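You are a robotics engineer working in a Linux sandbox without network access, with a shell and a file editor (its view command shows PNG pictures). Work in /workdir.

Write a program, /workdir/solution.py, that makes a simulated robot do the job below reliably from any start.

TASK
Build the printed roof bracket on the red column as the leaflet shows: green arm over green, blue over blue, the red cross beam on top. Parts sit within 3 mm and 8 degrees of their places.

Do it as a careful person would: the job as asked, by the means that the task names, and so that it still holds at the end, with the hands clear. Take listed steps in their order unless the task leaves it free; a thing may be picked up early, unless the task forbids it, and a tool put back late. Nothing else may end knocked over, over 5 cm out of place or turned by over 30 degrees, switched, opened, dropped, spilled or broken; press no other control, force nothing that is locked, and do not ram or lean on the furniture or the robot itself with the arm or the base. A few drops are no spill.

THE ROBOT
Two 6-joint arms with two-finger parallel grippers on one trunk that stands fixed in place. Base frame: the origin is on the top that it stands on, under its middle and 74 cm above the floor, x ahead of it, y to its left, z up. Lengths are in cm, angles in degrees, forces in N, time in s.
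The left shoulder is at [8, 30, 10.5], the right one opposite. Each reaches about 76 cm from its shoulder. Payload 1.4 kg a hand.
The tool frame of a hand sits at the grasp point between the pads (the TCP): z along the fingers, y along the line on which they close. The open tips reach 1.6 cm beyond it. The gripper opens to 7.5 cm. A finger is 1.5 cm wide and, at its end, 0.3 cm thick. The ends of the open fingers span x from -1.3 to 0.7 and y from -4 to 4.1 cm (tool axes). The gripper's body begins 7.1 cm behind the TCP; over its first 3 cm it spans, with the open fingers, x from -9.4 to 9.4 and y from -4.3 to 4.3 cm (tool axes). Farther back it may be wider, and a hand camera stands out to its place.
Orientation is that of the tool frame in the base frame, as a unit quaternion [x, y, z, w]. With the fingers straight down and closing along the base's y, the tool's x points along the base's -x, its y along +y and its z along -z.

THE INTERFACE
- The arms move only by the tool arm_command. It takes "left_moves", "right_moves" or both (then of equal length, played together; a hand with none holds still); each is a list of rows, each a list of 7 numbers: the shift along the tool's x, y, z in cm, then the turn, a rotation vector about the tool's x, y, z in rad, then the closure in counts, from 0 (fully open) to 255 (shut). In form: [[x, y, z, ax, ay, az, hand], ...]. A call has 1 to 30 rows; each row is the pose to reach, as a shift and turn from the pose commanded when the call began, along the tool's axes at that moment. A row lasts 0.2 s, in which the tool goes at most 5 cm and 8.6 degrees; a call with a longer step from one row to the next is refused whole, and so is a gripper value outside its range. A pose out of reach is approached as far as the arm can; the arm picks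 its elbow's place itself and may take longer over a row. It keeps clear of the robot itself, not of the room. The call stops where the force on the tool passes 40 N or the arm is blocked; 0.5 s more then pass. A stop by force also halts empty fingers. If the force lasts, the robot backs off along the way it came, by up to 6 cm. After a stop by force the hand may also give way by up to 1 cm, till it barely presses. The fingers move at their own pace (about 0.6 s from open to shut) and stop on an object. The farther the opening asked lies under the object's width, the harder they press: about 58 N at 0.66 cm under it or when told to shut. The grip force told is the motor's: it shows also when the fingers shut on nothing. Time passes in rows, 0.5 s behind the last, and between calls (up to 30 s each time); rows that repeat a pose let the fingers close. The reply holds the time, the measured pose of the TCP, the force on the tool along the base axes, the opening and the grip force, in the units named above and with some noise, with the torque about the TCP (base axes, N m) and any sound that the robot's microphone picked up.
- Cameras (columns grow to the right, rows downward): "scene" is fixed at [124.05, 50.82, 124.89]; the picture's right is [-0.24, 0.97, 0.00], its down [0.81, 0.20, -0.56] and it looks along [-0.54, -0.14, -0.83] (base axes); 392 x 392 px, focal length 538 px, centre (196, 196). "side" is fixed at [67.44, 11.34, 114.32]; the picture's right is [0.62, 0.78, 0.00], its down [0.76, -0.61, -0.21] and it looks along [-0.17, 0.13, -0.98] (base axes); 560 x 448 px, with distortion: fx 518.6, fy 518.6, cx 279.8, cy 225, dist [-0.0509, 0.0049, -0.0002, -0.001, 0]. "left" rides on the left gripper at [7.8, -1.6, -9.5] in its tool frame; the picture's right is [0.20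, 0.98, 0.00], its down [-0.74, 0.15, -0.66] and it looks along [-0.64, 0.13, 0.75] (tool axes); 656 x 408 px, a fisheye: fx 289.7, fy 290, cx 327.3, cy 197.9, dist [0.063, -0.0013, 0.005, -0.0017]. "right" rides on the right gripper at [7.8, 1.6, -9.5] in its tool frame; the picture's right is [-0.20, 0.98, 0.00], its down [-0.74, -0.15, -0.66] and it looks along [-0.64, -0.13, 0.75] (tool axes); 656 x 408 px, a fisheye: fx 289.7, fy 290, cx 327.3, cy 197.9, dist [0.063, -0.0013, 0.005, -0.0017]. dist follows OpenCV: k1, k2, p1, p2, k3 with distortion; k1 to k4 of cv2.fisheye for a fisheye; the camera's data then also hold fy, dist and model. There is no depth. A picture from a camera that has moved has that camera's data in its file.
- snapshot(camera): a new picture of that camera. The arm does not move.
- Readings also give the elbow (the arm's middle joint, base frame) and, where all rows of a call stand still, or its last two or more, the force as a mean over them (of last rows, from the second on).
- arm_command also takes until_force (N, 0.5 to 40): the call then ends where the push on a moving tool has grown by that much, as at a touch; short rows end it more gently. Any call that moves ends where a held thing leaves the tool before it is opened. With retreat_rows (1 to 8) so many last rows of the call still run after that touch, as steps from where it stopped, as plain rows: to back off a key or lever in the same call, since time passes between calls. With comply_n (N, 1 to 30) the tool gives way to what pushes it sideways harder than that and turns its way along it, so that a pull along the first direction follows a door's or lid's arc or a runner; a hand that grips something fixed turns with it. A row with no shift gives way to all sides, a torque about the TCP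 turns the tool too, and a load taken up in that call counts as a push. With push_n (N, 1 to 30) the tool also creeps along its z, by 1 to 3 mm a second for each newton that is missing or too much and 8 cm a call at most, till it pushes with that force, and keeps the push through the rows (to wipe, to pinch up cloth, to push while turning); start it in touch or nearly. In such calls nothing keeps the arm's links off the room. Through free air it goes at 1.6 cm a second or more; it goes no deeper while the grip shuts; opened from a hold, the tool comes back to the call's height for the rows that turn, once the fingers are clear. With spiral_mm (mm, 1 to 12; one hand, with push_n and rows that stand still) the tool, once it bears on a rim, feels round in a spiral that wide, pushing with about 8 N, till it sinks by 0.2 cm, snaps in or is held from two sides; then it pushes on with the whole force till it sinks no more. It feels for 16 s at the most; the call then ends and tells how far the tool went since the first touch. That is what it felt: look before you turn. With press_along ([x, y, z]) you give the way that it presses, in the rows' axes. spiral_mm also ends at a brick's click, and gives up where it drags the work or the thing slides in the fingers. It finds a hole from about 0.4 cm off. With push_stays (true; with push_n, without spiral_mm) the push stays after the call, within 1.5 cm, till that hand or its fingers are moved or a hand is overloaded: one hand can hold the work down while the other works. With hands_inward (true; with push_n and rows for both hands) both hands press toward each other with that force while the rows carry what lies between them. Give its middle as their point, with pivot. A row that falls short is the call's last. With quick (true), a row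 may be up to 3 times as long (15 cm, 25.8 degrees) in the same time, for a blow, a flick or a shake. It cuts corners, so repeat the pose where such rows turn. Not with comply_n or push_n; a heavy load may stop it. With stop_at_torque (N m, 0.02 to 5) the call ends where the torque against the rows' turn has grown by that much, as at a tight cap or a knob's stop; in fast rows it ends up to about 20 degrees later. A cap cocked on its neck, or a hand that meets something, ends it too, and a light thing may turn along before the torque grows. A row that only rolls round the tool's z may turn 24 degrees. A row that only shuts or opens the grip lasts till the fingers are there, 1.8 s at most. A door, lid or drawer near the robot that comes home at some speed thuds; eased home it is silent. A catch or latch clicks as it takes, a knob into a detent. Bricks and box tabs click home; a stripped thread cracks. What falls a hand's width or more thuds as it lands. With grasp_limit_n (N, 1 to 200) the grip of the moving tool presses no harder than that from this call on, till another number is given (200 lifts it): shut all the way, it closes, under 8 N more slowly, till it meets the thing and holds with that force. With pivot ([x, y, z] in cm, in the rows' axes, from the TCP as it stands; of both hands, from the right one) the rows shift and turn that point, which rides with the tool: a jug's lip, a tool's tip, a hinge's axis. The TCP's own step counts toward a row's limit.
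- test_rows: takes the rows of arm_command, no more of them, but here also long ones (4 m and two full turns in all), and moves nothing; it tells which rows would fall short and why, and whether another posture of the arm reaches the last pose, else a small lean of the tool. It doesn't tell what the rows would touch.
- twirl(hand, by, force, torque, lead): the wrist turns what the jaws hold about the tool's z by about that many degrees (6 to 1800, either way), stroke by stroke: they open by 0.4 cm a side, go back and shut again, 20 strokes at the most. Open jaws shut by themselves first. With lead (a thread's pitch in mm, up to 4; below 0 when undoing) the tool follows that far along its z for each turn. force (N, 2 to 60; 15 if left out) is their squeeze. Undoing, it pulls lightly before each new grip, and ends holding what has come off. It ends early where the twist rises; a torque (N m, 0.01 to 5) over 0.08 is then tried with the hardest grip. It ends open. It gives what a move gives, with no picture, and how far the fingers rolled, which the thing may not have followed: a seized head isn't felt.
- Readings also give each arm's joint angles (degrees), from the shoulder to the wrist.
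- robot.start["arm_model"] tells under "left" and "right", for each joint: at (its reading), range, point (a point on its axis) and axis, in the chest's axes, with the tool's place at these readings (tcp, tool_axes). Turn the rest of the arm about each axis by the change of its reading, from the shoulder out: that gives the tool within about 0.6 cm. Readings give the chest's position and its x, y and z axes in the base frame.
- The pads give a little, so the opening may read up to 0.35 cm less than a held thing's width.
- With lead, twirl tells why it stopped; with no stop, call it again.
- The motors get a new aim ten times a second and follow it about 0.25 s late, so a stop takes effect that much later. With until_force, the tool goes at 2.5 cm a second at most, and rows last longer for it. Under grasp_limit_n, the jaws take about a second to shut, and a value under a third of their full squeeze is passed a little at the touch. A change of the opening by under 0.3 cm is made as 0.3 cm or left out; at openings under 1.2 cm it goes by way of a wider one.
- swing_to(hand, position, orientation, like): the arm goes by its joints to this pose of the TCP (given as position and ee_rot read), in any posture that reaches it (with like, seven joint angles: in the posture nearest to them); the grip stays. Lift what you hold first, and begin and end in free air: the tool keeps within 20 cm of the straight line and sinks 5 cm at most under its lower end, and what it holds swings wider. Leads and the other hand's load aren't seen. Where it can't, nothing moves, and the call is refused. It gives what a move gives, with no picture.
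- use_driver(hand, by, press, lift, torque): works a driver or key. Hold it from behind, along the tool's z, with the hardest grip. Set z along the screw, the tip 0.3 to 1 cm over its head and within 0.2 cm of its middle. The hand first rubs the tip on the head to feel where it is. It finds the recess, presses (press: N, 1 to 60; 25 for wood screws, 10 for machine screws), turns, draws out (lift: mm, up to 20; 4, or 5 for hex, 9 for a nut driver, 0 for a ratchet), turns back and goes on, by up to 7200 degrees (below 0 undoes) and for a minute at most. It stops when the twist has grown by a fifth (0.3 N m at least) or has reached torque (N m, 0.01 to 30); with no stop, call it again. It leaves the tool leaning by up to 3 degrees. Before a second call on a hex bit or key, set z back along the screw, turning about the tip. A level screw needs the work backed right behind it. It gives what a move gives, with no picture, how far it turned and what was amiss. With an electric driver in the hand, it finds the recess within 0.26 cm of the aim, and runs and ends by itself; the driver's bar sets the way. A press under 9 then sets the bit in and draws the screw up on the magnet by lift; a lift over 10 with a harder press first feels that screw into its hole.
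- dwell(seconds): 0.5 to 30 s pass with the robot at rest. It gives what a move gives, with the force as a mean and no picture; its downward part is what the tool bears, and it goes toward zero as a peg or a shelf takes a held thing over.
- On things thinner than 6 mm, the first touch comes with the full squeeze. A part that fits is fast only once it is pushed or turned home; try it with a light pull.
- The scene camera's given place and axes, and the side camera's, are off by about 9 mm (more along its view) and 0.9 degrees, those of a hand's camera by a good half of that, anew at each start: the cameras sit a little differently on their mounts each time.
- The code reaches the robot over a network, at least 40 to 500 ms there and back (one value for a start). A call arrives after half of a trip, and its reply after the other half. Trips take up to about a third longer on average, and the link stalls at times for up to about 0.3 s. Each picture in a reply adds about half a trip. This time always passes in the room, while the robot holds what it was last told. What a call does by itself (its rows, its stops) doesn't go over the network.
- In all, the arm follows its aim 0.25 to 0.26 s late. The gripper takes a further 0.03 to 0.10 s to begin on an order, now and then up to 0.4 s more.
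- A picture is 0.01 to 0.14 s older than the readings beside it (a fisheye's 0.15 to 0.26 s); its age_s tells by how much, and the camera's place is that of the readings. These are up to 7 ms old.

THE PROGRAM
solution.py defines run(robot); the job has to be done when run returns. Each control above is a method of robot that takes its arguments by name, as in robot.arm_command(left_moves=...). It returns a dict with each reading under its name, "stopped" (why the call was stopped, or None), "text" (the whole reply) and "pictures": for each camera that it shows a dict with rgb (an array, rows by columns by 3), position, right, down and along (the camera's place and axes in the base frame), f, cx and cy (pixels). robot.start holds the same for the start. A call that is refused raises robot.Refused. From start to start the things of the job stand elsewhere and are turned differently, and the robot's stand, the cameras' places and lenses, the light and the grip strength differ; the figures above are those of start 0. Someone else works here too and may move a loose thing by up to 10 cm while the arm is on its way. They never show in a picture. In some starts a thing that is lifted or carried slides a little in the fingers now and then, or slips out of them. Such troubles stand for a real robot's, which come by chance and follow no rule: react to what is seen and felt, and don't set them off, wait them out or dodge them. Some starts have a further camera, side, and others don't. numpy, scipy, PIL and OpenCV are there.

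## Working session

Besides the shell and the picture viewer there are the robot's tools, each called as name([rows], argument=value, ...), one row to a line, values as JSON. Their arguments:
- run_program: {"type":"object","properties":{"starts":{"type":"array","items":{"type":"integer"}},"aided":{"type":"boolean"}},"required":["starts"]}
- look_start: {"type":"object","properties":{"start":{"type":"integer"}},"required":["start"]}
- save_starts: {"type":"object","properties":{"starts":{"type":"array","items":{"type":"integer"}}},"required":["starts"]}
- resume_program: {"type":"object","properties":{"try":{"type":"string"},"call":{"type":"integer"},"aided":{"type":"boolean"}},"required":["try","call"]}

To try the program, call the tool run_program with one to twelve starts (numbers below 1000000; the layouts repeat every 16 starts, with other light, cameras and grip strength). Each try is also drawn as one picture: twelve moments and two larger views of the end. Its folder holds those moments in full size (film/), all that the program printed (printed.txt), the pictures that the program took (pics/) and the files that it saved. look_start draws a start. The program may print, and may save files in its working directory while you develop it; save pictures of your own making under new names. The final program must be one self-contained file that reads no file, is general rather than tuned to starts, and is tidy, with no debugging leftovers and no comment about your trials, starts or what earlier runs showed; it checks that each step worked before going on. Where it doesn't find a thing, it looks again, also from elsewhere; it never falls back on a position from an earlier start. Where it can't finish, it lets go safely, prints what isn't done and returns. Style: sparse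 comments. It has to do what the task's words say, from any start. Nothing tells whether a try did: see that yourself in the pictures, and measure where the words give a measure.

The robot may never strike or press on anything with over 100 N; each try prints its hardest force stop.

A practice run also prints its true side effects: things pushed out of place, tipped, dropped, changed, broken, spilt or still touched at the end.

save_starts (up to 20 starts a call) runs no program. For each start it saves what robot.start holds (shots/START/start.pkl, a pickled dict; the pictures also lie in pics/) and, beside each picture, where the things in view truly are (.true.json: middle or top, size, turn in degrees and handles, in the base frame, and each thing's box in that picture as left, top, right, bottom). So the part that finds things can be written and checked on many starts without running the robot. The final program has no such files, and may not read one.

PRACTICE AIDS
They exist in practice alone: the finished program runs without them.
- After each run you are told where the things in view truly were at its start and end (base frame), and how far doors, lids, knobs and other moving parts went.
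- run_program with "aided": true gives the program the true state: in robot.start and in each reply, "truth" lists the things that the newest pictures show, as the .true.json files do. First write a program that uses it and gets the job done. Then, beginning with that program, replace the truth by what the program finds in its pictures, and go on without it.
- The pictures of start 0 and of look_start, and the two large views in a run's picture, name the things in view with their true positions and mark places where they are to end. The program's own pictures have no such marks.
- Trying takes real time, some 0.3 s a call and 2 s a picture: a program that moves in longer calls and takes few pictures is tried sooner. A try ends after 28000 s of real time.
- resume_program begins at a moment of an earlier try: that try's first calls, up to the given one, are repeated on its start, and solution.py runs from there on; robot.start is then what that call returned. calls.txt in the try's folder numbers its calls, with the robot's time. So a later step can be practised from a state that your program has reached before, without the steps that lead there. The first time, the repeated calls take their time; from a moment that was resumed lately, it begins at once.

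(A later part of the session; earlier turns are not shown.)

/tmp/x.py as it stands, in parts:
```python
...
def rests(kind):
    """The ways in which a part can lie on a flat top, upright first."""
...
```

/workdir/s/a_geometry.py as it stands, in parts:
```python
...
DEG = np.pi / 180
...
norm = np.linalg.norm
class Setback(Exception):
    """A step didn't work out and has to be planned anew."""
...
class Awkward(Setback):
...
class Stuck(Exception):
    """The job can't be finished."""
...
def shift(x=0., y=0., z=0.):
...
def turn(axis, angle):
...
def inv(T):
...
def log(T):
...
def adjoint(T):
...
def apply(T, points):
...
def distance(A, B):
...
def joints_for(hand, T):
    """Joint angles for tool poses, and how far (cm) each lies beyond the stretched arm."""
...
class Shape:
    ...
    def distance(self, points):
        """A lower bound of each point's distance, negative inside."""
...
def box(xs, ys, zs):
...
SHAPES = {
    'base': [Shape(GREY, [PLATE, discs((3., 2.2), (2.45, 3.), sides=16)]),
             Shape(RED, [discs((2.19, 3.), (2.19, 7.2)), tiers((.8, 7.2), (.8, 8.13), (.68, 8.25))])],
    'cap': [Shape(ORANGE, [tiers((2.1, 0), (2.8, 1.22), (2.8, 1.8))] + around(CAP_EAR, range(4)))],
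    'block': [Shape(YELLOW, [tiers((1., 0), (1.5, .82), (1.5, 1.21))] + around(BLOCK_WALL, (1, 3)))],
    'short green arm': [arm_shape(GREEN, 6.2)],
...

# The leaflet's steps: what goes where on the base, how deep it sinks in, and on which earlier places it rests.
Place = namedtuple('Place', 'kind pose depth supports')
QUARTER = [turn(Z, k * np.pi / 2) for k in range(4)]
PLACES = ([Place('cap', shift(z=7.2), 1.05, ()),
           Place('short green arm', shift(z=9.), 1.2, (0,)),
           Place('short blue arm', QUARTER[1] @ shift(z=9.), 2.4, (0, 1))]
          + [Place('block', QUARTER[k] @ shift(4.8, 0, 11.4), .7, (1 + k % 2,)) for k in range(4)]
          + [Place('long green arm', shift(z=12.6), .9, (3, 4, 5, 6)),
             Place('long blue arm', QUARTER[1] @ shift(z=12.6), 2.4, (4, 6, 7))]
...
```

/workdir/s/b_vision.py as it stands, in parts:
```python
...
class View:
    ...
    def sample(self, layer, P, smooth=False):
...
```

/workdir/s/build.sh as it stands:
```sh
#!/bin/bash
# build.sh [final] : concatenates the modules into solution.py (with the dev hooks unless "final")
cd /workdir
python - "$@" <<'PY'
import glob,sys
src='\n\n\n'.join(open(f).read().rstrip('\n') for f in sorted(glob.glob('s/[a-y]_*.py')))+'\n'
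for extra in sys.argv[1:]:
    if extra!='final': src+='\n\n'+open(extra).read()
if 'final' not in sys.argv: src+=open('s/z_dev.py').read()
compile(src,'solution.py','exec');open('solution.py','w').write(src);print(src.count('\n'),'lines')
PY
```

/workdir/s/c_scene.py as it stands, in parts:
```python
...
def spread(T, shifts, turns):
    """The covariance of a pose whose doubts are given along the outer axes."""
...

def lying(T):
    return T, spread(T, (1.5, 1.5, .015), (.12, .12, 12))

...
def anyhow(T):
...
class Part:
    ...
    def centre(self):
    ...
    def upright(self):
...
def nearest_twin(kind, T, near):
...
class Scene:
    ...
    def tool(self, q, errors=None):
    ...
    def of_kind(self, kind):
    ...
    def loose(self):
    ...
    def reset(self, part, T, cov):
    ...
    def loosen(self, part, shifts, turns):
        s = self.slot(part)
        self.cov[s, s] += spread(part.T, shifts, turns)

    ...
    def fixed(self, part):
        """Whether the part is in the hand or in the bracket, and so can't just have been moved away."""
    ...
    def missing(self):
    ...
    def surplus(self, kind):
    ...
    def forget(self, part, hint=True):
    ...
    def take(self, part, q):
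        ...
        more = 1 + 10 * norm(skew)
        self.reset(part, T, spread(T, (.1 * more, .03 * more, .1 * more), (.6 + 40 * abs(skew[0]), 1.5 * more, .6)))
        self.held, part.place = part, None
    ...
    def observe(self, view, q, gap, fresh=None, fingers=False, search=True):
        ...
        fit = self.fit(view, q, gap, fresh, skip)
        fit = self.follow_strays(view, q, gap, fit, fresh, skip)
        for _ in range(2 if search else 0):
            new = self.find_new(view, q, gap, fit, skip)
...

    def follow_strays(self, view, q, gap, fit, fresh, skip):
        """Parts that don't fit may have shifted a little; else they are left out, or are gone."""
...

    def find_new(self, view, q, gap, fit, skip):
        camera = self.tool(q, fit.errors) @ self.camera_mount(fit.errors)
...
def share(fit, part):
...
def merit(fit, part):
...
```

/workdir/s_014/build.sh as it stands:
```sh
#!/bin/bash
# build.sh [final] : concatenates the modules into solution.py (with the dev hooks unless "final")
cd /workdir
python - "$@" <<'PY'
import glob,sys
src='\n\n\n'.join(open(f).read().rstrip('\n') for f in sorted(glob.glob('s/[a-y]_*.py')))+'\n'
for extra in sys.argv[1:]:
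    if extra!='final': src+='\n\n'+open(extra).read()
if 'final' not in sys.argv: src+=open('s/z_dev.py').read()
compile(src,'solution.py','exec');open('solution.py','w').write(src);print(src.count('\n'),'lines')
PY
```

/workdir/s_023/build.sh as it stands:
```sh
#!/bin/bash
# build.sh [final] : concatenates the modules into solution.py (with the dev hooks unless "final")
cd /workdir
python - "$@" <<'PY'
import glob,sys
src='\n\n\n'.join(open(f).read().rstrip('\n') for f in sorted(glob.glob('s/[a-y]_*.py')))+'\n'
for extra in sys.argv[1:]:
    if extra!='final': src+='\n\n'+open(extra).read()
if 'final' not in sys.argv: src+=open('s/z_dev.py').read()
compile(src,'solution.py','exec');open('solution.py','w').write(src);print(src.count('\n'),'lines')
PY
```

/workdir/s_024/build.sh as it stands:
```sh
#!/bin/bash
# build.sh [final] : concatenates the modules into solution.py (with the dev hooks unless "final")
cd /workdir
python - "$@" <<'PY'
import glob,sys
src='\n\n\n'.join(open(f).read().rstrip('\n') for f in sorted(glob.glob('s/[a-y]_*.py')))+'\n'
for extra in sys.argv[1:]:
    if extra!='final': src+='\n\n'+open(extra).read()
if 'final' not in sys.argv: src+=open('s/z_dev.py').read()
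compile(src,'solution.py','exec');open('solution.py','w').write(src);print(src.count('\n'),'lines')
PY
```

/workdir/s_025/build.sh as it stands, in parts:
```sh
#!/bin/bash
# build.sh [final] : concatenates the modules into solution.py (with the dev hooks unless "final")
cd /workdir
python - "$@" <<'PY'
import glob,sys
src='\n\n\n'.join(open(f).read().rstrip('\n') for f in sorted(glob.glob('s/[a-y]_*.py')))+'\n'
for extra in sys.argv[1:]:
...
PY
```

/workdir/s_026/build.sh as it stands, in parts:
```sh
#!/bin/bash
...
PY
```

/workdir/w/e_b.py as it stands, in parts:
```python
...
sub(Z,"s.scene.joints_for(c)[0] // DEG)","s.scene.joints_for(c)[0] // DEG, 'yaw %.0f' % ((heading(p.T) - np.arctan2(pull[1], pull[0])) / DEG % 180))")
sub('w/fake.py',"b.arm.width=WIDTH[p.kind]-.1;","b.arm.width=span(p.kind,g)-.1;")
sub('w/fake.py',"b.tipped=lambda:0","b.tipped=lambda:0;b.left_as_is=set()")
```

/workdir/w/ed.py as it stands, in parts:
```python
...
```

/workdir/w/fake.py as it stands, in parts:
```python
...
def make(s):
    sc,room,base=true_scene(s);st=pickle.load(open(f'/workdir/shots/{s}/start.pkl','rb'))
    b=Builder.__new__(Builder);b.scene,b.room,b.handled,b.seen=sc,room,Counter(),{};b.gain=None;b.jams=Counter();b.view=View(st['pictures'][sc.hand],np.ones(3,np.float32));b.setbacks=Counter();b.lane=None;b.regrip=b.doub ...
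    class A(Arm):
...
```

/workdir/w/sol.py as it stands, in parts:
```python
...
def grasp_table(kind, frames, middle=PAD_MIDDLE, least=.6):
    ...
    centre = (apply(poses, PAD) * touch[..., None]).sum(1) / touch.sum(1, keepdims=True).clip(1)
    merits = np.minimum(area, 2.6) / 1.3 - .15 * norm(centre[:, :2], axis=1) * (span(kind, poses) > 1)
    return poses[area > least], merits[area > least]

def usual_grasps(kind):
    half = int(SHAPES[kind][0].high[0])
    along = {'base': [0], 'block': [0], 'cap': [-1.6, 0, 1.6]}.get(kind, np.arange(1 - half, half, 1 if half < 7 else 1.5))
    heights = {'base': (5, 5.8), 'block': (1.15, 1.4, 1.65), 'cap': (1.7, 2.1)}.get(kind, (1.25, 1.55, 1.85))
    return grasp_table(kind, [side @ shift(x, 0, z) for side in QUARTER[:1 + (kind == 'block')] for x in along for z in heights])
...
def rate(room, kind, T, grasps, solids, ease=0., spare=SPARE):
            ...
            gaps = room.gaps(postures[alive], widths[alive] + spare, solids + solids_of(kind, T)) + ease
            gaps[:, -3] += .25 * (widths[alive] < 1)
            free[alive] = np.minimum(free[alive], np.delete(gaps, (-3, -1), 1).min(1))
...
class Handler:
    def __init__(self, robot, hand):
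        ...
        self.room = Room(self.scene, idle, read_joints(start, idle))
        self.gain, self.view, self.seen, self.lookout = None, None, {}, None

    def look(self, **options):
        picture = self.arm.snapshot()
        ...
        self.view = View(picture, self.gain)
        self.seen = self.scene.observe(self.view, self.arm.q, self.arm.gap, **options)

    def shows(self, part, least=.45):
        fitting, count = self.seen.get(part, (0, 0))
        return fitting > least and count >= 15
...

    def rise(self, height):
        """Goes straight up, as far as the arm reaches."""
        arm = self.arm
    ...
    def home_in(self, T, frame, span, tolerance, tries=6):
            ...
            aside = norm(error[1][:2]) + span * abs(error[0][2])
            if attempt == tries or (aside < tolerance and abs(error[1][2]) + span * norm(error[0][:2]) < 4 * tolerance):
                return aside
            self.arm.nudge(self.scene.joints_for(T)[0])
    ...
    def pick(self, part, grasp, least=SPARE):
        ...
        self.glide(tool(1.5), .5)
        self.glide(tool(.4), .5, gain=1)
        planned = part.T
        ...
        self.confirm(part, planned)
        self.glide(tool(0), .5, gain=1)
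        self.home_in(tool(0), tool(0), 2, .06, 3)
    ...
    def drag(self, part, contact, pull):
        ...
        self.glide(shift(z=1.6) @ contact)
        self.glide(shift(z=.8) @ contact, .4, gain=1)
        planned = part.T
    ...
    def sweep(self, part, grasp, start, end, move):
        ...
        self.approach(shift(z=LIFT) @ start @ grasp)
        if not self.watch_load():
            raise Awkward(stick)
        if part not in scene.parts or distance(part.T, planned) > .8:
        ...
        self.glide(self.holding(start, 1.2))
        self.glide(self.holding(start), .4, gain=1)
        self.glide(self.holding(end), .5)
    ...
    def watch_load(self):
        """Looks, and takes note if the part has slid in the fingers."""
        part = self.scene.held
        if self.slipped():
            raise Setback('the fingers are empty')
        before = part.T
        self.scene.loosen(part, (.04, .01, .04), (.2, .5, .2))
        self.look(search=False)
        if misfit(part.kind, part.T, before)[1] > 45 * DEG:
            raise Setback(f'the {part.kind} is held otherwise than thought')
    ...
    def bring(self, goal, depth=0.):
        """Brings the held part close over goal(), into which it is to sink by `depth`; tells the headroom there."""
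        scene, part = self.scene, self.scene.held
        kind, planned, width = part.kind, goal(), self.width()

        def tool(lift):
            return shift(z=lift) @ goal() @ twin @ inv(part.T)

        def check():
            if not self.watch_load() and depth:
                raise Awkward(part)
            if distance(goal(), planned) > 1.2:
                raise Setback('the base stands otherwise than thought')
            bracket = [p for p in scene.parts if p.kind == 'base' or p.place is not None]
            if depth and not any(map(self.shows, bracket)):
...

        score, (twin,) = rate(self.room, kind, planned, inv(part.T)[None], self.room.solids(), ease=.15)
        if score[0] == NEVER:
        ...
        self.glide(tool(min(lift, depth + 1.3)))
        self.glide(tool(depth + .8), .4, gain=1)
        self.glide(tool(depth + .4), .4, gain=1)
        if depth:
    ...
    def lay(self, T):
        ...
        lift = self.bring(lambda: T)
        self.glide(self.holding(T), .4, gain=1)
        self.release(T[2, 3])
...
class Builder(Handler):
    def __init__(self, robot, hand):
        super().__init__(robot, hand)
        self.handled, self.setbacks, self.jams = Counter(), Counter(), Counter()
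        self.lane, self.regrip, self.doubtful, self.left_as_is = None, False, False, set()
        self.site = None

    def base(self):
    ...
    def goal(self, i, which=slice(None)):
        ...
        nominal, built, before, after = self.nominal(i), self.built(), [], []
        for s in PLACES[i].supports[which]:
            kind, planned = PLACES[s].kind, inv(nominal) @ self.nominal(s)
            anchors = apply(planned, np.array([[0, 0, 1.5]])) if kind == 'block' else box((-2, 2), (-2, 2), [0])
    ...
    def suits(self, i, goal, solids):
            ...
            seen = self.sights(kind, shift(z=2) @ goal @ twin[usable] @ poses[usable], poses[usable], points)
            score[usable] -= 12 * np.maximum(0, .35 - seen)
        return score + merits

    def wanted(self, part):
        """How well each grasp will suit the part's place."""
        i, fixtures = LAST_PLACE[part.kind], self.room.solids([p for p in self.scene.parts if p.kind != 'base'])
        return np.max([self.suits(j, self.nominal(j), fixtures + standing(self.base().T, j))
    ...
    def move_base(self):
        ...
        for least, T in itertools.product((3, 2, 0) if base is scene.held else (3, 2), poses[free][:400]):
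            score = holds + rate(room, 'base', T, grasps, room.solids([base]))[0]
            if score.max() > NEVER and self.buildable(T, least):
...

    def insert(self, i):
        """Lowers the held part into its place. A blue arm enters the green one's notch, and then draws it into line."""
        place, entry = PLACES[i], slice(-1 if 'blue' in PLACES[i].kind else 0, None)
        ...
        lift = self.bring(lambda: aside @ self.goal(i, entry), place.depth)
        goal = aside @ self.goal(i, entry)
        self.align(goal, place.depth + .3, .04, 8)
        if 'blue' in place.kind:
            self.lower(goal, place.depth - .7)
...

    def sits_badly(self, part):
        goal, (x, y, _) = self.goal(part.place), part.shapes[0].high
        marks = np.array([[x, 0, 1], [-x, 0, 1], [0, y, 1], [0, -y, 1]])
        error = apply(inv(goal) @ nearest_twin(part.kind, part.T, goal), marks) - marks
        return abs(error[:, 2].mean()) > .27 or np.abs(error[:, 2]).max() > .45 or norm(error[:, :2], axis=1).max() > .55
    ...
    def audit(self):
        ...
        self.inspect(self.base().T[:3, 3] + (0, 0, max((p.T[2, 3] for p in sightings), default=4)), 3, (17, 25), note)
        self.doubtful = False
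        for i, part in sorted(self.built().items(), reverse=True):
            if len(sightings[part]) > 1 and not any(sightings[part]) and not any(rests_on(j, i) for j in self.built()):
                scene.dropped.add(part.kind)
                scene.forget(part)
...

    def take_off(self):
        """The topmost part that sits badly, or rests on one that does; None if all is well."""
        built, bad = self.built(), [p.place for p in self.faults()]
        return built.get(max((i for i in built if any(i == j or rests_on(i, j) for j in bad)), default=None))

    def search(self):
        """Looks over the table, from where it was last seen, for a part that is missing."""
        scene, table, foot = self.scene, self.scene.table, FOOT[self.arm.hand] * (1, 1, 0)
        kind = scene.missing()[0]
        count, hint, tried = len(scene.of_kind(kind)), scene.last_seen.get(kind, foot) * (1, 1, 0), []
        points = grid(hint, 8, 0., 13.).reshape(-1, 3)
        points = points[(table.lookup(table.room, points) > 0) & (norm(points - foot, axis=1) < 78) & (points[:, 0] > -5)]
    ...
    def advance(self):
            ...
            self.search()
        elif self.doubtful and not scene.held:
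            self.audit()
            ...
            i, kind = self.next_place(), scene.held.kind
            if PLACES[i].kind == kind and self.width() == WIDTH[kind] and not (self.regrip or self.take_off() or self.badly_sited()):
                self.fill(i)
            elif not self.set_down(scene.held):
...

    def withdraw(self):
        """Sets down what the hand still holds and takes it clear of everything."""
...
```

```bash
cd /workdir && cp -r s s_026k && cd w && cat > e1.py <<'EOF'
from ed import *
sub(C,'''def lying(T):
''','''def gripped(T, shifts, turns):
    """The same for a held part, which turns about the pads."""
    return adjoint(inv(T)) @ spread(np.eye(4), shifts, turns) @ adjoint(inv(T)).T


def lying(T):
''')
sub(C,"self.cov[s, s] += spread(part.T, shifts, turns)","self.cov[s, s] += (gripped if part is self.held else spread)(part.T, shifts, turns)")
sub(C,"self.reset(part, T, spread(T, (.1 * more, .03 * more, .1 * more)","self.reset(part, T, gripped(T, (.1 * more, .03 * more, .1 * more)")
sub(C,'''        fit = self.follow_strays(view, q, gap, fit, fresh, skip)
''','''        fit = self.follow_load(view, q, gap, fit, fresh, skip)
        fit = self.follow_strays(view, q, gap, fit, fresh, skip)
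''')
between(C,"    def follow_strays","    def find_new",'''    def follow_load(self, view, q, gap, fit, fresh, skip):
        """The held part may have slid or swung in the fingers."""
        part = self.held
        if part is None or share(fit, part) > .95:
            return fit
        swings = np.array([0] if share(fit, part) > .72 else [0, -12, 12, -25, 25]) * DEG
        doubt = gripped(part.T, (.6, .04, .6), (1, 8, 1))
        other = max((self.fit(view, q, gap, {**fresh, part: (T, doubt)}, skip, fit) for T in turn(Y, swings) @ part.T),
                    key=lambda other: merit(other, part))
        if merit(other, part) >= max(merit(fit, part) + 8, 12) and share(other, part) > .6:
            fresh[part] = other.poses[part], doubt
        elif share(fit, part) < .33 and fit.expected.get(part, 0) >= 15:
            skip.add(part)
        else:
            return fit
        return self.fit(view, q, gap, fresh, skip, fit)

    def follow_strays(self, view, q, gap, fit, fresh, skip):
        """Parts that don't fit may have shifted a little; else they are left out, or are gone."""
        distinct = [p for p in self.loose() if p.kind != 'block' and fit.expected.get(p, 0) >= 40]
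        strays = [p for p in self.parts if p is not self.held and fit.expected.get(p, 0) >= 15
                  and share(fit, p) < (.72 if p in distinct else .45)]
        if all(p.place is None for p in strays):
            strays = [p for p in strays if p.kind != 'base' or not self.fixed(p)]
        if not strays:
            return fit
        trial = {p: lying(p.T) if p.upright() and p.T[2, 3] < .3 else anyhow(p.T) for p in strays}
        other = self.fit(view, q, gap, {**fresh, **trial}, skip, fit)
        for part in strays:
            gone = fit.bare[part] > (.12 if part in distinct else .65) * fit.expected[part]
            if share(other, part) > np.clip(share(fit, part) + .25, .6, .88) and other.expected[part] >= 25:
                fresh[part] = other.poses[part], trial[part][1]
            elif not self.fixed(part) and (gone or self.surplus(part.kind)):
                self.forget(part)
                fresh.pop(part, None)
            elif share(fit, part) < .33:
                skip.add(part)
        return self.fit(view, q, gap, fresh, skip, fit)

''')
EOF
python e1.py && cat >> variants.py <<'EOF'
VAR['say']=[("            fresh[part] = other.poses[part], doubt\n","            fresh[part] = other.poses[part], doubt\n            print('L',d[-11:],n,part.kind,'%.2f/%d > %.2f/%d'%(share(fit,part),fit.expected.get(part,0),share(other,part),other.expected[part]),log(other.poses[part]@inv(part.T))/np.array([.1,.1,.1,DEG,DEG,DEG]),flush=True)\n")]
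EOF
(I=1 timeout 570 python replay.py say 025/44 025/48 > r_a.txt 2>&1 & I=1 timeout 570 python replay.py say 026/59 026/57 > r_b.txt 2>&1; wait); cat r_a.txt r_b.txt
```

```text
L 025_start44 51 block 0.93/68 > 1.00/67 [-0.28  0.14  5.75 -0.06 -2.41  0.28]
I 025/44 229 SG -5.7 0.97 38 -0.4 -0.7 -0.0 0.7
I 025/44 262 SB -5.6 0.95 38 -0.3 0.3 0.6 0.2
L 025_start44 448 long green arm 0.90/105 > 0.98/108 [ 5.79  0.22 -2.61 -0.19  0.48  0.08]
I 025/44 452 LG -2.0 0.98 91 1.0 0.2 0.3 0.0
I 025/44 490 LB 9.0 1.00 103 -0.2 -0.1 0.8 0.6
I 025/44 510 LB 9.0 1.00 104 -1.0 -0.5 -0.4 0.2
I 025/48 286 SG -5.5 0.97 31 -0.4 -0.2 0.6 -0.3
I 025/48 318 SG 4.5 0.99 112 -0.1 -0.2 1.1 -0.2
I 025/48 347 SB 4.4 0.97 116 -0.3 -0.4 0.7 0.2
I 025/48 518 LG 0.9 1.00 103 0.5 -0.1 0.4 0.1
L 025_start48 548 long blue arm 0.60/40 > 1.00/39 [-1.51  0.18 -1.42 -1.42  3.75  0.98]
I 025/48 552 LB -9.8 0.95 37 -1.1 -2.1 -1.5 0.4
== say tilt/z [-0.06  0.09  0.11] [0.04 0.01 0.01]
held short [0.1 0.1 0.6]±[0.3 0.4 0.4] | long [ 0.   0.  -0.3]±[1.3 0.5 0.8] | up [-0.3  0.1  0.6]±[0.9 0.4 0.5] | X [ 0.1 -0.   0.1]±[0.1 0.3 0.3]
end short [-0.2  0.3 -0.3]±[0.4 0.4 0.6] | long [-0.2 -0.1  0.8]±[0.4 0.4 0.4] | up [0.3 0.  0.8]±[0.6 0.5 0.1] | X [ 0.1 -0.1  0.5]±[0.5 0.  0. ]
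I 026/57 299 SG -5.5 0.98 47 0.8 -0.1 1.0 -0.0
I 026/57 334 SB 4.3 0.98 107 0.7 -0.4 0.0 0.6
I 026/57 355 SB 4.3 0.97 109 1.0 -0.5 -0.2 0.7
I 026/57 394 SB 4.4 0.97 108 0.3 -0.3 0.5 0.5
I 026/57 415 SB 4.4 0.99 111 0.8 -0.5 0.2 0.6
I 026/57 583 LG -2.1 1.00 115 0.9 -0.9 0.5 0.1
I 026/57 619 LB 6.8 0.90 116 0.2 -0.5 0.3 -0.0
I 026/59 117 SG -5.4 1.00 46 -1.0 0.5 0.3 -0.9
L 026_start59 153 short blue arm 0.92/115 > 0.96/114 [-0.75 -0.25  1.06  1.96 -1.18 -0.6 ]
I 026/59 153 SB 4.5 0.96 117 -0.4 0.0 -0.9 -0.5
I 026/59 316 LG 0.9 0.98 83 0.5 -0.2 0.1 -0.2
I 026/59 348 LB -9.4 1.00 40 -0.6 -0.4 0.7 -0.1
I 026/59 439 LB -9.8 0.98 41 -1.8 -1.1 3.5 0.0
I 026/59 504 LB -3.6 1.00 104 0.3 0.1 -0.1 -1.0
I 026/59 526 LB -3.6 1.00 98 0.4 0.1 0.6 -0.3
L 026_start59 566 long green arm 0.79/238 > 0.83/234 [-1.84  0.01  3.68 -0.14  7.47 -0.45]
L 026_start59 684 long green arm 0.95/111 > 0.97/113 [-1.77 -0.26 -1.31 -0.21 -0.32 -0.36]
I 026/59 688 LG -2.3 0.96 98 -0.3 0.1 0.3 -0.5
I 026/59 717 LB -9.5 0.98 44 0.1 -0.8 2.5 -0.1
I 026/59 761 LB 8.4 1.00 107 0.3 0.2 1.3 -0.6
I 026/59 802 LB 8.5 0.98 114 0.2 -0.3 0.5 -0.6
I 026/59 848 LB 8.3 0.97 121 -0.5 -1.0 0.2 -0.3
I 026/59 895 LB 8.2 0.99 113 -1.6 1.0 -2.1 -0.6
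L 026_start59 929 long blue arm 0.72/121 > 0.99/115 [-2.81 -1.35  3.29  2.09 -1.18 -0.95]
I 026/59 933 LB 8.0 1.00 108 -5.6 1.3 -3.5 -0.3
I 026/59 984 LB 8.5 0.99 112 0.1 -0.1 0.4 -0.5
L 026_start59 1028 long blue arm 0.83/119 > 0.98/119 [-3.32 -1.35  3.57  3.26 -0.96 -1.67]
I 026/59 1032 LB 7.8 0.99 114 -6.2 1.7 -2.5 -0.0
I 026/59 1075 LB 8.2 0.99 116 -1.2 0.3 -2.0 -0.5
L 026_start59 1112 long blue arm 0.81/117 > 0.97/117 [-3.4  -1.5   3.93  2.94 -0.96 -1.65]
I 026/59 1116 LB 7.7 0.99 114 -6.7 1.2 -2.2 -0.9
I 026/59 1161 LB 8.2 0.98 116 -2.0 0.1 -2.1 -0.8
I 026/59 1204 LB 8.1 0.96 116 -2.1 0.8 -2.2 -0.1
I 026/59 1250 LB 8.0 1.00 115 -3.6 1.1 -2.7 -0.6
== say tilt/z [-0.02  0.11  0.12] [0.01 0.07 0.01]
held short [0.2 0.2 0.1]±[0.6 0.5 0.7] | long [ 0.5 -0.3  0.1]±[0.8 0.8 1.7] | up [-0.9  0.2  1.2]±[0.7 0.5 0.1] | X [0.1 0.1 1.1]±[0. 0. 0.]
end short [-0.4  0.3 -0.3]±[0.1 0.2 0.3] | long [0.1 0.6 0.7]±[0.3 0.1 0.4] | up [-0.1  0.1  1.2]±[0.5 0.4 0.3] | X [0.3 0.3 0.7]±[0. 0. 0.]
```

```bash
cd /workdir/w && cat > e2.py <<'EOF'
from ed import *
sub(C,"(.6, .04, .6), (1, 8, 1))","(.6, .03, .6), (.5, 8, .4))")
sub(D,'''    along = {'base': [0], 'block': [0], 'cap': [-1.6, 0, 1.6]}.get(kind, np.arange(1 - half, half, 1 if half < 7 else 1.5))
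''','''    along = np.arange(1 - half, half) if half < 7 else np.r_[1 - half:half:1.5, -2.4, 2.4]
    along = {'base': [0], 'block': [0], 'cap': [-1.6, 0, 1.6]}.get(kind, along)
''')
sub(D,'''    merits = np.minimum(area, 2.6) / 1.3 - .15 * norm(centre[:, :2], axis=1) * (span(kind, poses) > 1)
''','''    lever = norm(centre[:, :2], axis=1) * (span(kind, poses) > 1)
    merits = np.minimum(area, 2.6) / 1.3 - .15 * lever - .1 * np.maximum(0, lever - 5)
''')
sub(G,'''            score[usable] -= 12 * np.maximum(0, .35 - seen)
''','''            score[usable] -= 12 * np.maximum(0, .35 - seen)
        if 'blue' in kind:
            # With its notch below, it shows only by its ends whether it has slid lengthwise.
            ends = apply(inv(poses @ self.scene.mount), box((-1, 1), [0], [2.4]) * (SHAPES[kind][0].high[0] - 1, 1, 1))
            score -= .8 * (self.view.sample(self.view.valid, ends) == 0).any(1)
''')
EOF
python e2.py && cat > gr2.py <<'EOF'
from fake import *
for s in map(int,sys.argv[1:]):
    b=make(s);out=[]
    for i in (1,2,7,8,13):
        kind=PLACES[i].kind;poses,merits=GRASPS[kind]
        solids=b.room.solids([p for p in b.scene.parts if p.kind!='base'])+standing(b.base().T,i)
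        sc=b.suits(i,b.nominal(i),solids);part=b.scene.of_kind(kind)[0]
        tot=sc+b.picks(part,b.outlook(part))[0]
        pad=apply(poses,PAD_MIDDLE[None])[:,0];lean=np.arcsin(-poses[:,2,0])/DEG
        j,k=sc.argmax(),tot.argmax()
        out.append('%s %4.1f/%3.0f %5.2f > %4.1f/%3.0f %5.2f'%(sol_short(kind),pad[j,0],lean[j],sc[j],pad[k,0],lean[k],tot[k]))
    print('%2d'%s,' | '.join(out),flush=True)
EOF
export OMP_NUM_THREADS=1 OPENBLAS_NUM_THREADS=1; (python gr2.py 0 1 2 3 4 5 6 7 > g0.txt & sleep 3; python gr2.py 8 9 10 11 12 13 14 15 > g1.txt; wait); cat g0.txt g1.txt
```

```text
 0 SG -5.0/ 15  1.21 > -5.0/ 15  1.18 | SB -5.0/ 15  1.21 >  4.0/ 22  0.40 | LG -1.5/ 22  1.49 > -1.5/ 22  1.39 | LB -2.4/ 30  0.56 > -2.4/ 22  0.38 | CB -2.4/ 30  1.43 > -2.4/ 30  0.99
 1 SG  5.0/ 15  1.22 >  5.0/ 15  1.19 | SB -5.0/  8  1.25 > -5.0/  8  1.25 | LG -1.5/ 22  1.49 > -1.5/ 22  1.39 | LB -2.4/ 22  0.56 > -2.4/ 22  0.47 | CB -2.4/ 30  1.43 > -2.4/ 30  0.99
 2 SG  5.0/ 15  1.22 > -5.0/ 15  1.18 | SB -5.0/ 15  1.21 > -5.0/ 15  1.18 | LG -1.5/ 22  1.49 > -1.5/ 22  1.39 | LB -2.4/ 30  0.56 > -2.4/ 22  0.40 | CB -2.4/ 30  1.43 > -2.4/ 30  0.99
 3 SG -5.0/  8  1.25 > -5.0/  8  1.25 | SB -5.0/  8  1.25 > -5.0/  8  1.25 | LG  1.5/ 15  1.56 >  1.5/ 15  1.53 | LB -2.4/ 22  0.56 > -2.4/ 22  0.47 | CB  2.4/ 22  1.56 >  2.4/ 22  1.18
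 4 SG -5.0/  8  1.25 > -5.0/  0  -inf | SB -5.0/ 15  1.21 > -5.0/ 15  1.18 | LG -1.5/ 22  1.49 > -1.5/ 22  1.39 | LB -2.4/ 30  0.56 > -2.4/ 30  0.36 | CB -2.4/ 30  1.43 > -2.4/ 30  0.99
 5 SG  5.0/ 15  1.22 >  5.0/ 15  1.11 | SB -5.0/ 15  1.21 > -5.0/ 15  1.18 | LG -1.5/ 22  1.49 > -1.5/ 22  1.39 | LB -2.4/ 30  0.56 > -2.4/ 22  0.45 | CB -2.4/ 30  1.43 > -2.4/ 30  0.99
 6 SG -5.0/  8  1.25 > -5.0/  8  1.25 | SB  5.0/ 30  0.16 > -5.0/ -7  0.01 | LG -1.5/ 15  1.54 >  1.5/ 15  0.65 | LB  9.0/ 38 -4.49 >  9.0/ 38 -4.98 | CB -3.0/ 22  1.44 > -9.0/  0  -inf
 7 SG -5.0/ 15  1.21 > -5.0/ 15  1.18 | SB -5.0/ 22  1.13 > -5.0/ 22  1.04 | LG -1.5/ 22  1.49 >  1.5/ 22  1.24 | LB -2.4/ 38  0.52 > -2.4/ 38  0.20 | CB -2.4/ 30  1.43 > -9.0/  0  -inf
 8 SG  5.0/ 15  1.22 >  5.0/ 15  1.19 | SB -5.0/ 15  1.21 > -5.0/ 15  1.18 | LG -1.5/ 22  1.49 >  1.5/ 22  1.39 | LB -2.4/ 22  0.56 > -2.4/ 22  0.47 | CB -2.4/ 30  1.43 > -3.0/ 38 -0.21
 9 SG -5.0/ 15  1.21 > -5.0/ 15  1.18 | SB -5.0/ 15  1.21 >  4.0/ 22  0.40 | LG -1.5/ 22  1.49 > -1.5/ 22  1.39 | LB -2.4/ 30  0.56 > -2.4/ 30  0.36 | CB -2.4/ 30  1.43 > -9.0/  0  -inf
10 SG -5.0/ 15  1.21 > -5.0/ 15  1.18 | SB -5.0/ 15  1.21 > -5.0/ 15  1.18 | LG -1.5/ 22  1.49 > -1.5/ 22  1.39 | LB -2.4/ 30  0.56 > -2.4/ 22  0.40 | CB -2.4/ 30  1.43 > -3.0/ 45  0.31
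11 SG -5.0/  8  1.25 > -5.0/  8  1.25 | SB -5.0/  8  1.25 > -5.0/  8  0.61 | LG  1.5/ 15  1.56 >  1.5/ 15  1.53 | LB -2.4/ 22  0.56 > -2.4/ 22  0.47 | CB  2.4/ 22  1.56 >  2.4/ 22  1.18
12 SG -5.0/ 15  1.21 > -5.0/ 15  1.18 | SB -5.0/ 15  1.21 > -5.0/ 15  1.18 | LG -1.5/ 22  1.49 > -1.5/ 22  1.39 | LB -2.4/ 30  0.56 > -2.4/ 30  0.36 | CB -2.4/ 30  1.43 > -2.4/ 30  0.99
13 SG -5.0/  8  1.25 > -5.0/  8  1.25 | SB -5.0/ 15  1.21 > -5.0/ 15  1.14 | LG -1.5/ 15  1.54 > -1.5/ 15  1.51 | LB -2.4/ 38  0.52 > -2.4/ 30  0.28 | CB  2.4/ 22  1.54 > -2.4/ 38  0.76
14 SG -5.0/ 15  1.21 > -5.0/ 15  1.18 | SB -5.0/ 15  1.21 > -5.0/  8  1.20 | LG -1.5/ 22  1.42 > -1.5/ 22  1.32 | LB -2.4/ 22  0.56 > -2.4/ 22  0.47 | CB -2.4/ 30  1.43 > -3.0/ 30  0.90
15 SG -5.0/ 15  1.21 > -5.0/ 15  1.18 | SB -5.0/ 15  1.20 >  4.0/ 22  0.40 | LG -1.5/ 22  1.49 > -1.5/ 22  1.39 | LB -2.4/ 30  0.56 > -2.4/ 30  0.36 | CB -2.4/ 30  1.43 > -2.4/ 45 -0.27
```

```bash
cd /workdir/w && cat > gr3.py <<'EOF'
from fake import *
b=make(0);i=8;kind=PLACES[i].kind
GRASPS[kind]=grasp_table(kind,[shift(x,0,z) for x in (-3,-2.7,-2.4,-2.2,-2.) for z in (1.55,1.85,2.05)])
poses,merits=GRASPS[kind]
st=standing(b.base().T,i)
solids=b.room.solids([p for p in b.scene.parts if p.kind!='base'])+st
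sc=b.suits(i,b.nominal(i),solids);r,tw=rate(b.room,kind,b.nominal(i),poses,solids)
pad=apply(poses,PAD_MIDDLE[None])[:,0];lean=np.arcsin(-poses[:,2,0])/DEG
for j in np.argsort(-sc)[:24]:
    q=b.scene.joints_for(b.nominal(i)@tw[j]@poses[j])[0]
    print('%.1f %.2f %3.0f sc %.2f merit %.2f'%(pad[j,0],pad[j,2],lean[j],sc[j],merits[j]),b.room.gaps(q[None],2.6,st)[0][3:8].round(2),b.room.gaps(q[None],1.8,st)[0][3:8].round(2))
EOF
python gr3.py
```

```text
-2.4 1.85  30 sc 0.56 merit 1.59 [1.79 0.36 1.79 3.   0.46] [2.18 0.36 2.18 3.   0.46]
-2.4 1.85  38 sc 0.52 merit 1.62 [1.8  0.43 1.8  3.   0.53] [2.19 0.43 2.19 3.   0.53]
-2.2 1.85  30 sc 0.49 merit 1.62 [1.77 0.54 1.77 3.   0.26] [2.16 0.54 2.16 3.   0.26]
-2.4 1.85  22 sc 0.48 merit 1.57 [1.8  0.31 1.8  3.   0.3 ] [2.19 0.31 2.19 3.   0.3 ]
-2.4 1.55  30 sc 0.47 merit 1.62 [1.76 0.24 1.76 3.   0.31] [2.14 0.24 2.14 3.   0.31]
-2.2 1.85  38 sc 0.46 merit 1.65 [1.77 0.58 1.77 3.   0.33] [2.16 0.58 2.16 3.   0.33]
-2.2 1.55  38 sc 0.45 merit 1.64 [1.73 0.41 1.73 3.   0.33] [2.12 0.41 2.12 3.   0.33]
-2.2 1.85  45 sc 0.37 merit 1.64 [1.77 0.58 1.77 3.   0.42] [2.16 0.58 2.16 3.   0.42]
-2.4 1.85  45 sc 0.36 merit 1.61 [1.8  0.44 1.8  3.   0.62] [2.19 0.44 2.19 3.   0.62]
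-2.2 1.55  45 sc 0.35 merit 1.63 [1.74 0.41 1.74 3.   0.41] [2.12 0.41 2.12 3.   0.41]
-2.4 2.05  30 sc 0.33 merit 1.25 [1.84 0.47 1.84 3.   0.47] [2.22 0.47 2.22 3.   0.47]
-2.4 1.55  38 sc 0.32 merit 1.61 [1.75 0.24 1.75 3.   0.5 ] [2.15 0.24 2.15 3.   0.5 ]
-2.4 2.05  38 sc 0.31 merit 1.31 [1.85 0.52 1.85 3.   0.56] [2.23 0.52 2.23 3.   0.56]
-2.4 2.05  45 sc 0.27 merit 1.37 [1.85 0.58 1.85 3.   0.64] [2.22 0.58 2.22 3.   0.64]
-2.4 2.05  53 sc 0.22 merit 1.51 [1.83 0.59 1.83 3.   0.62] [2.22 0.59 2.22 3.   0.62]
-2.0 1.85  45 sc 0.21 merit 1.67 [1.74 0.75 1.74 3.   0.22] [2.14 0.75 2.14 3.   0.22]
-2.2 2.05  38 sc 0.19 merit 1.34 [1.81 0.69 1.81 3.   0.37] [2.19 0.69 2.19 3.   0.37]
-2.0 1.55  45 sc 0.19 merit 1.66 [1.71 0.53 1.71 3.   0.21] [2.1  0.53 2.1  3.   0.21]
-2.4 1.55  45 sc 0.17 merit 1.60 [1.75 0.26 1.75 3.   0.61] [2.15 0.26 2.15 3.   0.61]
-2.2 2.05  30 sc 0.17 merit 1.28 [1.82 0.63 1.82 3.   0.28] [2.2  0.63 2.2  3.   0.28]
-2.2 1.85  53 sc 0.16 merit 1.63 [1.76 0.59 1.76 3.   0.42] [2.15 0.59 2.15 3.   0.42]
-2.4 1.85  53 sc 0.16 merit 1.60 [1.8  0.44 1.8  3.   0.62] [2.18 0.44 2.18 3.   0.62]
-2.2 2.05  45 sc 0.15 merit 1.40 [1.8  0.72 1.8  3.   0.44] [2.19 0.72 2.19 3.   0.44]
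-2.4 2.05  22 sc 0.13 merit 1.23 [1.84 0.35 1.84 3.   0.41] [2.22 0.35 2.22 3.   0.41]
```

```bash
cd /workdir/w && cat > e3.py <<'EOF'
from ed import *
# places
sub(A,'''# The leaflet's steps: what goes where on the base, how deep it sinks in, and on which earlier places it rests.
Place = namedtuple('Place', 'kind pose depth supports')
''','''# The leaflet's steps: what goes where on the base, how deep it sinks in, and which earlier places bear or centre it.
Place = namedtuple('Place', 'kind pose depth supports guides', defaults=[()])
''')
sub(A,".9, (3, 4, 5, 6)),",".9, (3, 5), (4, 6)),")
sub(G,"        for s in PLACES[i].supports[which]:\n","        for s in filter(built.get, PLACES[i].supports[which] + PLACES[i].guides):\n")
# own clearance
sub(D,"gaps[:, -3] += .25 * (widths[alive] < 1)","gaps[:, -3] += .25 * (widths[alive] < 1) + 2 * ease")
sub(G,"score = holds + rate(room, 'base', T, grasps, room.solids([base]))[0]","score = holds + rate(room, 'base', T, grasps, room.solids([base]), .15 * (base is scene.held))[0]")
# doubts
sub(F,'''        self.gain, self.view, self.seen, self.lookout = None, None, {}, None
''','''        self.gain, self.view, self.seen, self.lookout = None, None, {}, None
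        self.doubtful, self.checked = False, False
''')
sub(F,'''self.arm.q, self.arm.gap, **options)
''','''self.arm.q, self.arm.gap, **options)
        if not self.checked and any(p.place is not None and fitting < .3 and count >= 15 for p, (fitting, count) in self.seen.items()):
            self.doubtful = True
''')
sub(F,'''    def rise(self, height):
''','''    def borne(self):
        """Whether something has kept the hand from coming down."""
        return self.tool()[2, 3] - self.scene.tool(self.arm.wanted)[2, 3] > .8

    def descend(self, T, pace=.4):
        if not self.borne():
            self.glide(T, pace, gain=1)

    def rise(self, height):
''')
sub(F,'''            if attempt == tries or (aside < tolerance and abs(error[1][2]) + span * norm(error[0][:2]) < 4 * tolerance):
''','''            there = aside < tolerance and abs(error[1][2]) + span * norm(error[0][:2]) < 4 * tolerance
            if there or attempt == tries or self.borne():
''')
sub(F,"self.glide(tool(.4), .5, gain=1)","self.descend(tool(.4), .5)")
sub(F,"self.glide(tool(0), .5, gain=1)","self.descend(tool(0), .5)")
sub(F,"self.glide(shift(z=.8) @ contact, .4, gain=1)","self.descend(shift(z=.8) @ contact)")
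sub(F,"self.glide(self.holding(start), .4, gain=1)","self.descend(self.holding(start))")
sub(F,"self.glide(tool(depth + .8), .4, gain=1)","self.descend(tool(depth + .8))")
sub(F,"self.glide(tool(depth + .4), .4, gain=1)","self.descend(tool(depth + .4))")
sub(F,"self.glide(self.holding(T), .4, gain=1)","self.descend(self.holding(T))")
sub(F,'''            if not self.watch_load() and depth:
                raise Awkward(part)
            if distance(goal(), planned) > 1.2:
                raise Setback('the base stands otherwise than thought')
''','''            if (not self.watch_load() or self.borne()) and depth:
                raise Awkward(part)
            if distance(goal(), planned) > 1.2 or (depth and self.doubtful):
                raise Setback('the bracket stands otherwise than thought')
''')
sub(F,'''        score, (twin,) = rate(self.room, kind, planned,''','''        self.watch_load()
        score, (twin,) = rate(self.room, kind, planned,''')
sub(G,'''        self.handled, self.setbacks, self.jams = Counter(), Counter(), Counter()
        self.lane, self.regrip, self.doubtful, self.left_as_is = None, False, False, set()
        self.site = None
''','''        self.handled, self.setbacks, self.jams, self.removals = Counter(), Counter(), Counter(), Counter()
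        self.lane, self.site, self.regrip, self.left_as_is = None, None, False, set()
''')
sub(G,'''        goal = aside @ self.goal(i, entry)
        self.align(goal, place.depth + .3''','''        goal = aside @ self.goal(i, entry)
        self.unsettle()
        self.align(goal, place.depth + .3''')
sub(G,'''    def insert(self, i):
''','''    def unsettle(self):
        """The bracket is about to be touched, and may shift a little."""
        self.checked = False
        for part in self.built().values():
            self.scene.loosen(part, (.06, .06, .01), (.1, .1, .6))
        self.scene.loosen(self.base(), (.02, .02, 0), (0, 0, .1))

    def insert(self, i):
''')
sub(G,'''        scene, part = self.scene, self.scene.held
        lift = self.insert(i)
        part.place, part.T = i, nearest_twin(part.kind, part.T, self.nominal(i))
        for other in self.built().values():
            scene.loosen(other, (.06, .06, .01), (.1, .1, .6))
        scene.loosen(self.base(), (.02, .02, 0), (0, 0, .1))
        self.rise(lift)
        self.look(search=False)
        self.doubtful = not self.shows(part) or bool(self.faults())
''','''        part = self.scene.held
        lift = self.insert(i)
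        part.place, part.T = i, nearest_twin(part.kind, part.T, self.nominal(i))
        self.rise(lift)
        self.look(search=False)
        self.doubtful |= not self.shows(part) or bool(self.faults())
''')
sub(G,'''    def sits_badly(self, part):
''','''    def sits_badly(self, part):
        if not all(map(self.built().get, PLACES[part.place].supports)):
            return True
''')
sub(G,'''        self.doubtful = False
        for i, part in sorted(self.built().items(), reverse=True):
            if len(sightings[part]) > 1 and not any(sightings[part]) and not any(rests_on(j, i) for j in self.built()):
''','''        self.doubtful, self.checked = False, True
        for i, part in sorted(self.built().items(), reverse=True):
            needed = part.kind != 'block' and any(rests_on(j, i) for j in self.built())
            if len(sightings[part]) > 1 and not any(sightings[part]) and not needed:
''')
sub(G,'''    def take_off(self):
        """The topmost part that sits badly, or rests on one that does; None if all is well."""
        built, bad = self.built(), [p.place for p in self.faults()]
        return built.get(max((i for i in built if any(i == j or rests_on(i, j) for j in bad)), default=None))
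''','''    def take_off(self):
        """Picks up the topmost part that sits badly, or rests on one that does."""
        built, faults = self.built(), self.faults()
        i = max(i for i in built if any(i == p.place or rests_on(i, p.place) for p in faults))
        score, grasps = self.picks(built[i])
        if score.max() == NEVER or self.removals[i] >= 3:
            return self.left_as_is.update(faults)
        self.unsettle()
        self.pick(built[i], grasps[(score + grasps_at(built[i].kind, built[i].T)[1]).argmax()])
        self.removals[i] += 1
''')
between(G,"        elif self.doubtful and not scene.held:","    def withdraw",'''        elif self.doubtful or (self.next_place() is None and not self.checked):
            self.audit()
        elif scene.held:
            i, kind = self.next_place(), scene.held.kind
            if PLACES[i].kind == kind and self.width() == WIDTH[kind] and not (self.regrip or self.faults() or self.badly_sited()):
                self.fill(i)
            elif not self.set_down(scene.held):
                raise Setback(f'no place to set the {kind} down')
            self.regrip = False
        elif self.badly_sited():
            if not self.move_base():
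                self.site = self.base().T
        elif self.faults():
            self.take_off() if self.checked else self.audit()
        elif self.next_place() is None:
            return False
        elif not self.provide():
            self.fetch(self.next_place())
        return True

    def build(self):
        self.survey()
        if 'base' not in self.scene.missing():
            self.inspect(self.base().centre(), 3)
        setback = None
        for _ in range(250):
            try:
                if setback:
                    self.recover(setback)
                setback = None
                if not self.advance():
                    return
            except Setback as error:
                print(error)
                setback = error
                self.setbacks[len(self.built())] += 1
                if self.setbacks[len(self.built())] > 24:
                    break
        raise Stuck('too many setbacks')

''')
sub(G,'''        elif self.doubtful or (self.next_place() is None and not self.checked):
''','''        elif self.doubtful or (not self.checked and (self.faults() or self.next_place() is None)):
''')
sub(G,"            self.take_off() if self.checked else self.audit()\n","            self.take_off()\n")
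sub('w/fake.py',"b.site=None;","b.site=None;b.checked=False;b.removals=Counter();")
EOF
python e3.py && grep -n "gain=1\|take_off" ../s/[a-y]*.py
```

```text
../s/f_hand.py:75:            self.glide(T, pace, gain=1)
../s/g_job.py:483:    def take_off(self):
../s/g_job.py:558:            self.take_off()
```

```bash
cd /workdir/w && timeout 575 bash fakeall.sh
```

```text
  1 0 B* B* CB SW^65>59/12 SW59>52/8 B* CB SW^69>57/12 B* C SG SB B B B B LG LB B B B B CB calls 348 rows 2457 t56
  1 1 B* B* B* B* CB SW^69>57/12 B* C SG SB B B B B LG LB B B B B CB calls 335 rows 2333 t45
  1 2 B* B* CB ARC68>57/12 B* CB ARC73>66/12 SW^66>57/9 B* CB ARC76>70/12 ARC70>62/12 SW62>58/5 C SG SB B B B B LG LB B B B B CB calls 382 rows 2759 t82
  1 3 B* B* B* B* C SG SB B B B B LG LB B B B B CB calls 298 rows 2054 t36
  1 4 B* B* CB ARC51>47/6 B* CB SW^70>58/12 B* CB SW73>63/12 SW^63>57/6 B* C SG SB B B B B LG LB B B B B CB calls 385 rows 2743 t79
  1 5 B* B* CB ARC66>55/12 B* CB SW70>60/12 SW^60>56/4 B* CB ARC76>70/12 SW70>60/12 B* C SG SB B B B B LG LB B B B B CB calls 391 rows 2852 t75
  1 6 B B* B* B* B* B* C SG SB B B B B LG LB B B B B CB* CB calls 347 rows 2448 t35
  1 7 B* CB* CB ARC69>64/12 CB ARC64>62/3 B* C SG SB B B B B LG LB B B B B CB calls 326 rows 2185 t54
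  1 8 B* B* CB* CB SW^69>60/11 SW^60>55/6 B* C SG SB B B B B LG LB B B B B CB calls 326 rows 2388 t68
  1 9 B* CB* B* CB ARC75>69/12 ARC69>62/12 SW^62>51/11 B* C SG SB B B B B LG LB B B B B CB calls 333 rows 2446 t52
  1 10 B* C SG SB B B B B LG LB B B B B* B CB calls 268 rows 1755 t20
  1 11 B* C SG SB B B B B LG LB B B B B CB calls 253 rows 1710 t31
  1 12 B* CB ARC67>56/12 B* C SG SB B B B B LG LB B B B B CB calls 290 rows 1987 t37
  1 13 B* CB SW^66>66/6 ARC66>57/9 C SG SB B B B B LG LB B B B* B B CB calls 296 rows 1978 t49
  1 14 B* B* B* CB ARC74>67/12 SW^67>56/12 B* C SG SB B B B B LG LB B B B B CB calls 326 rows 2404 t53
  1 15 B* CB SW61>57/5 LB SW^57>53/5 SW^53>52/2 B* CB SW^65>54/12 B* C SG SB B B B B LG LB B B B B CB calls 354 rows 2565 t93
```

```bash
cd /workdir && s/build.sh && cp -r s s_027
```

```text
2593 lines
```

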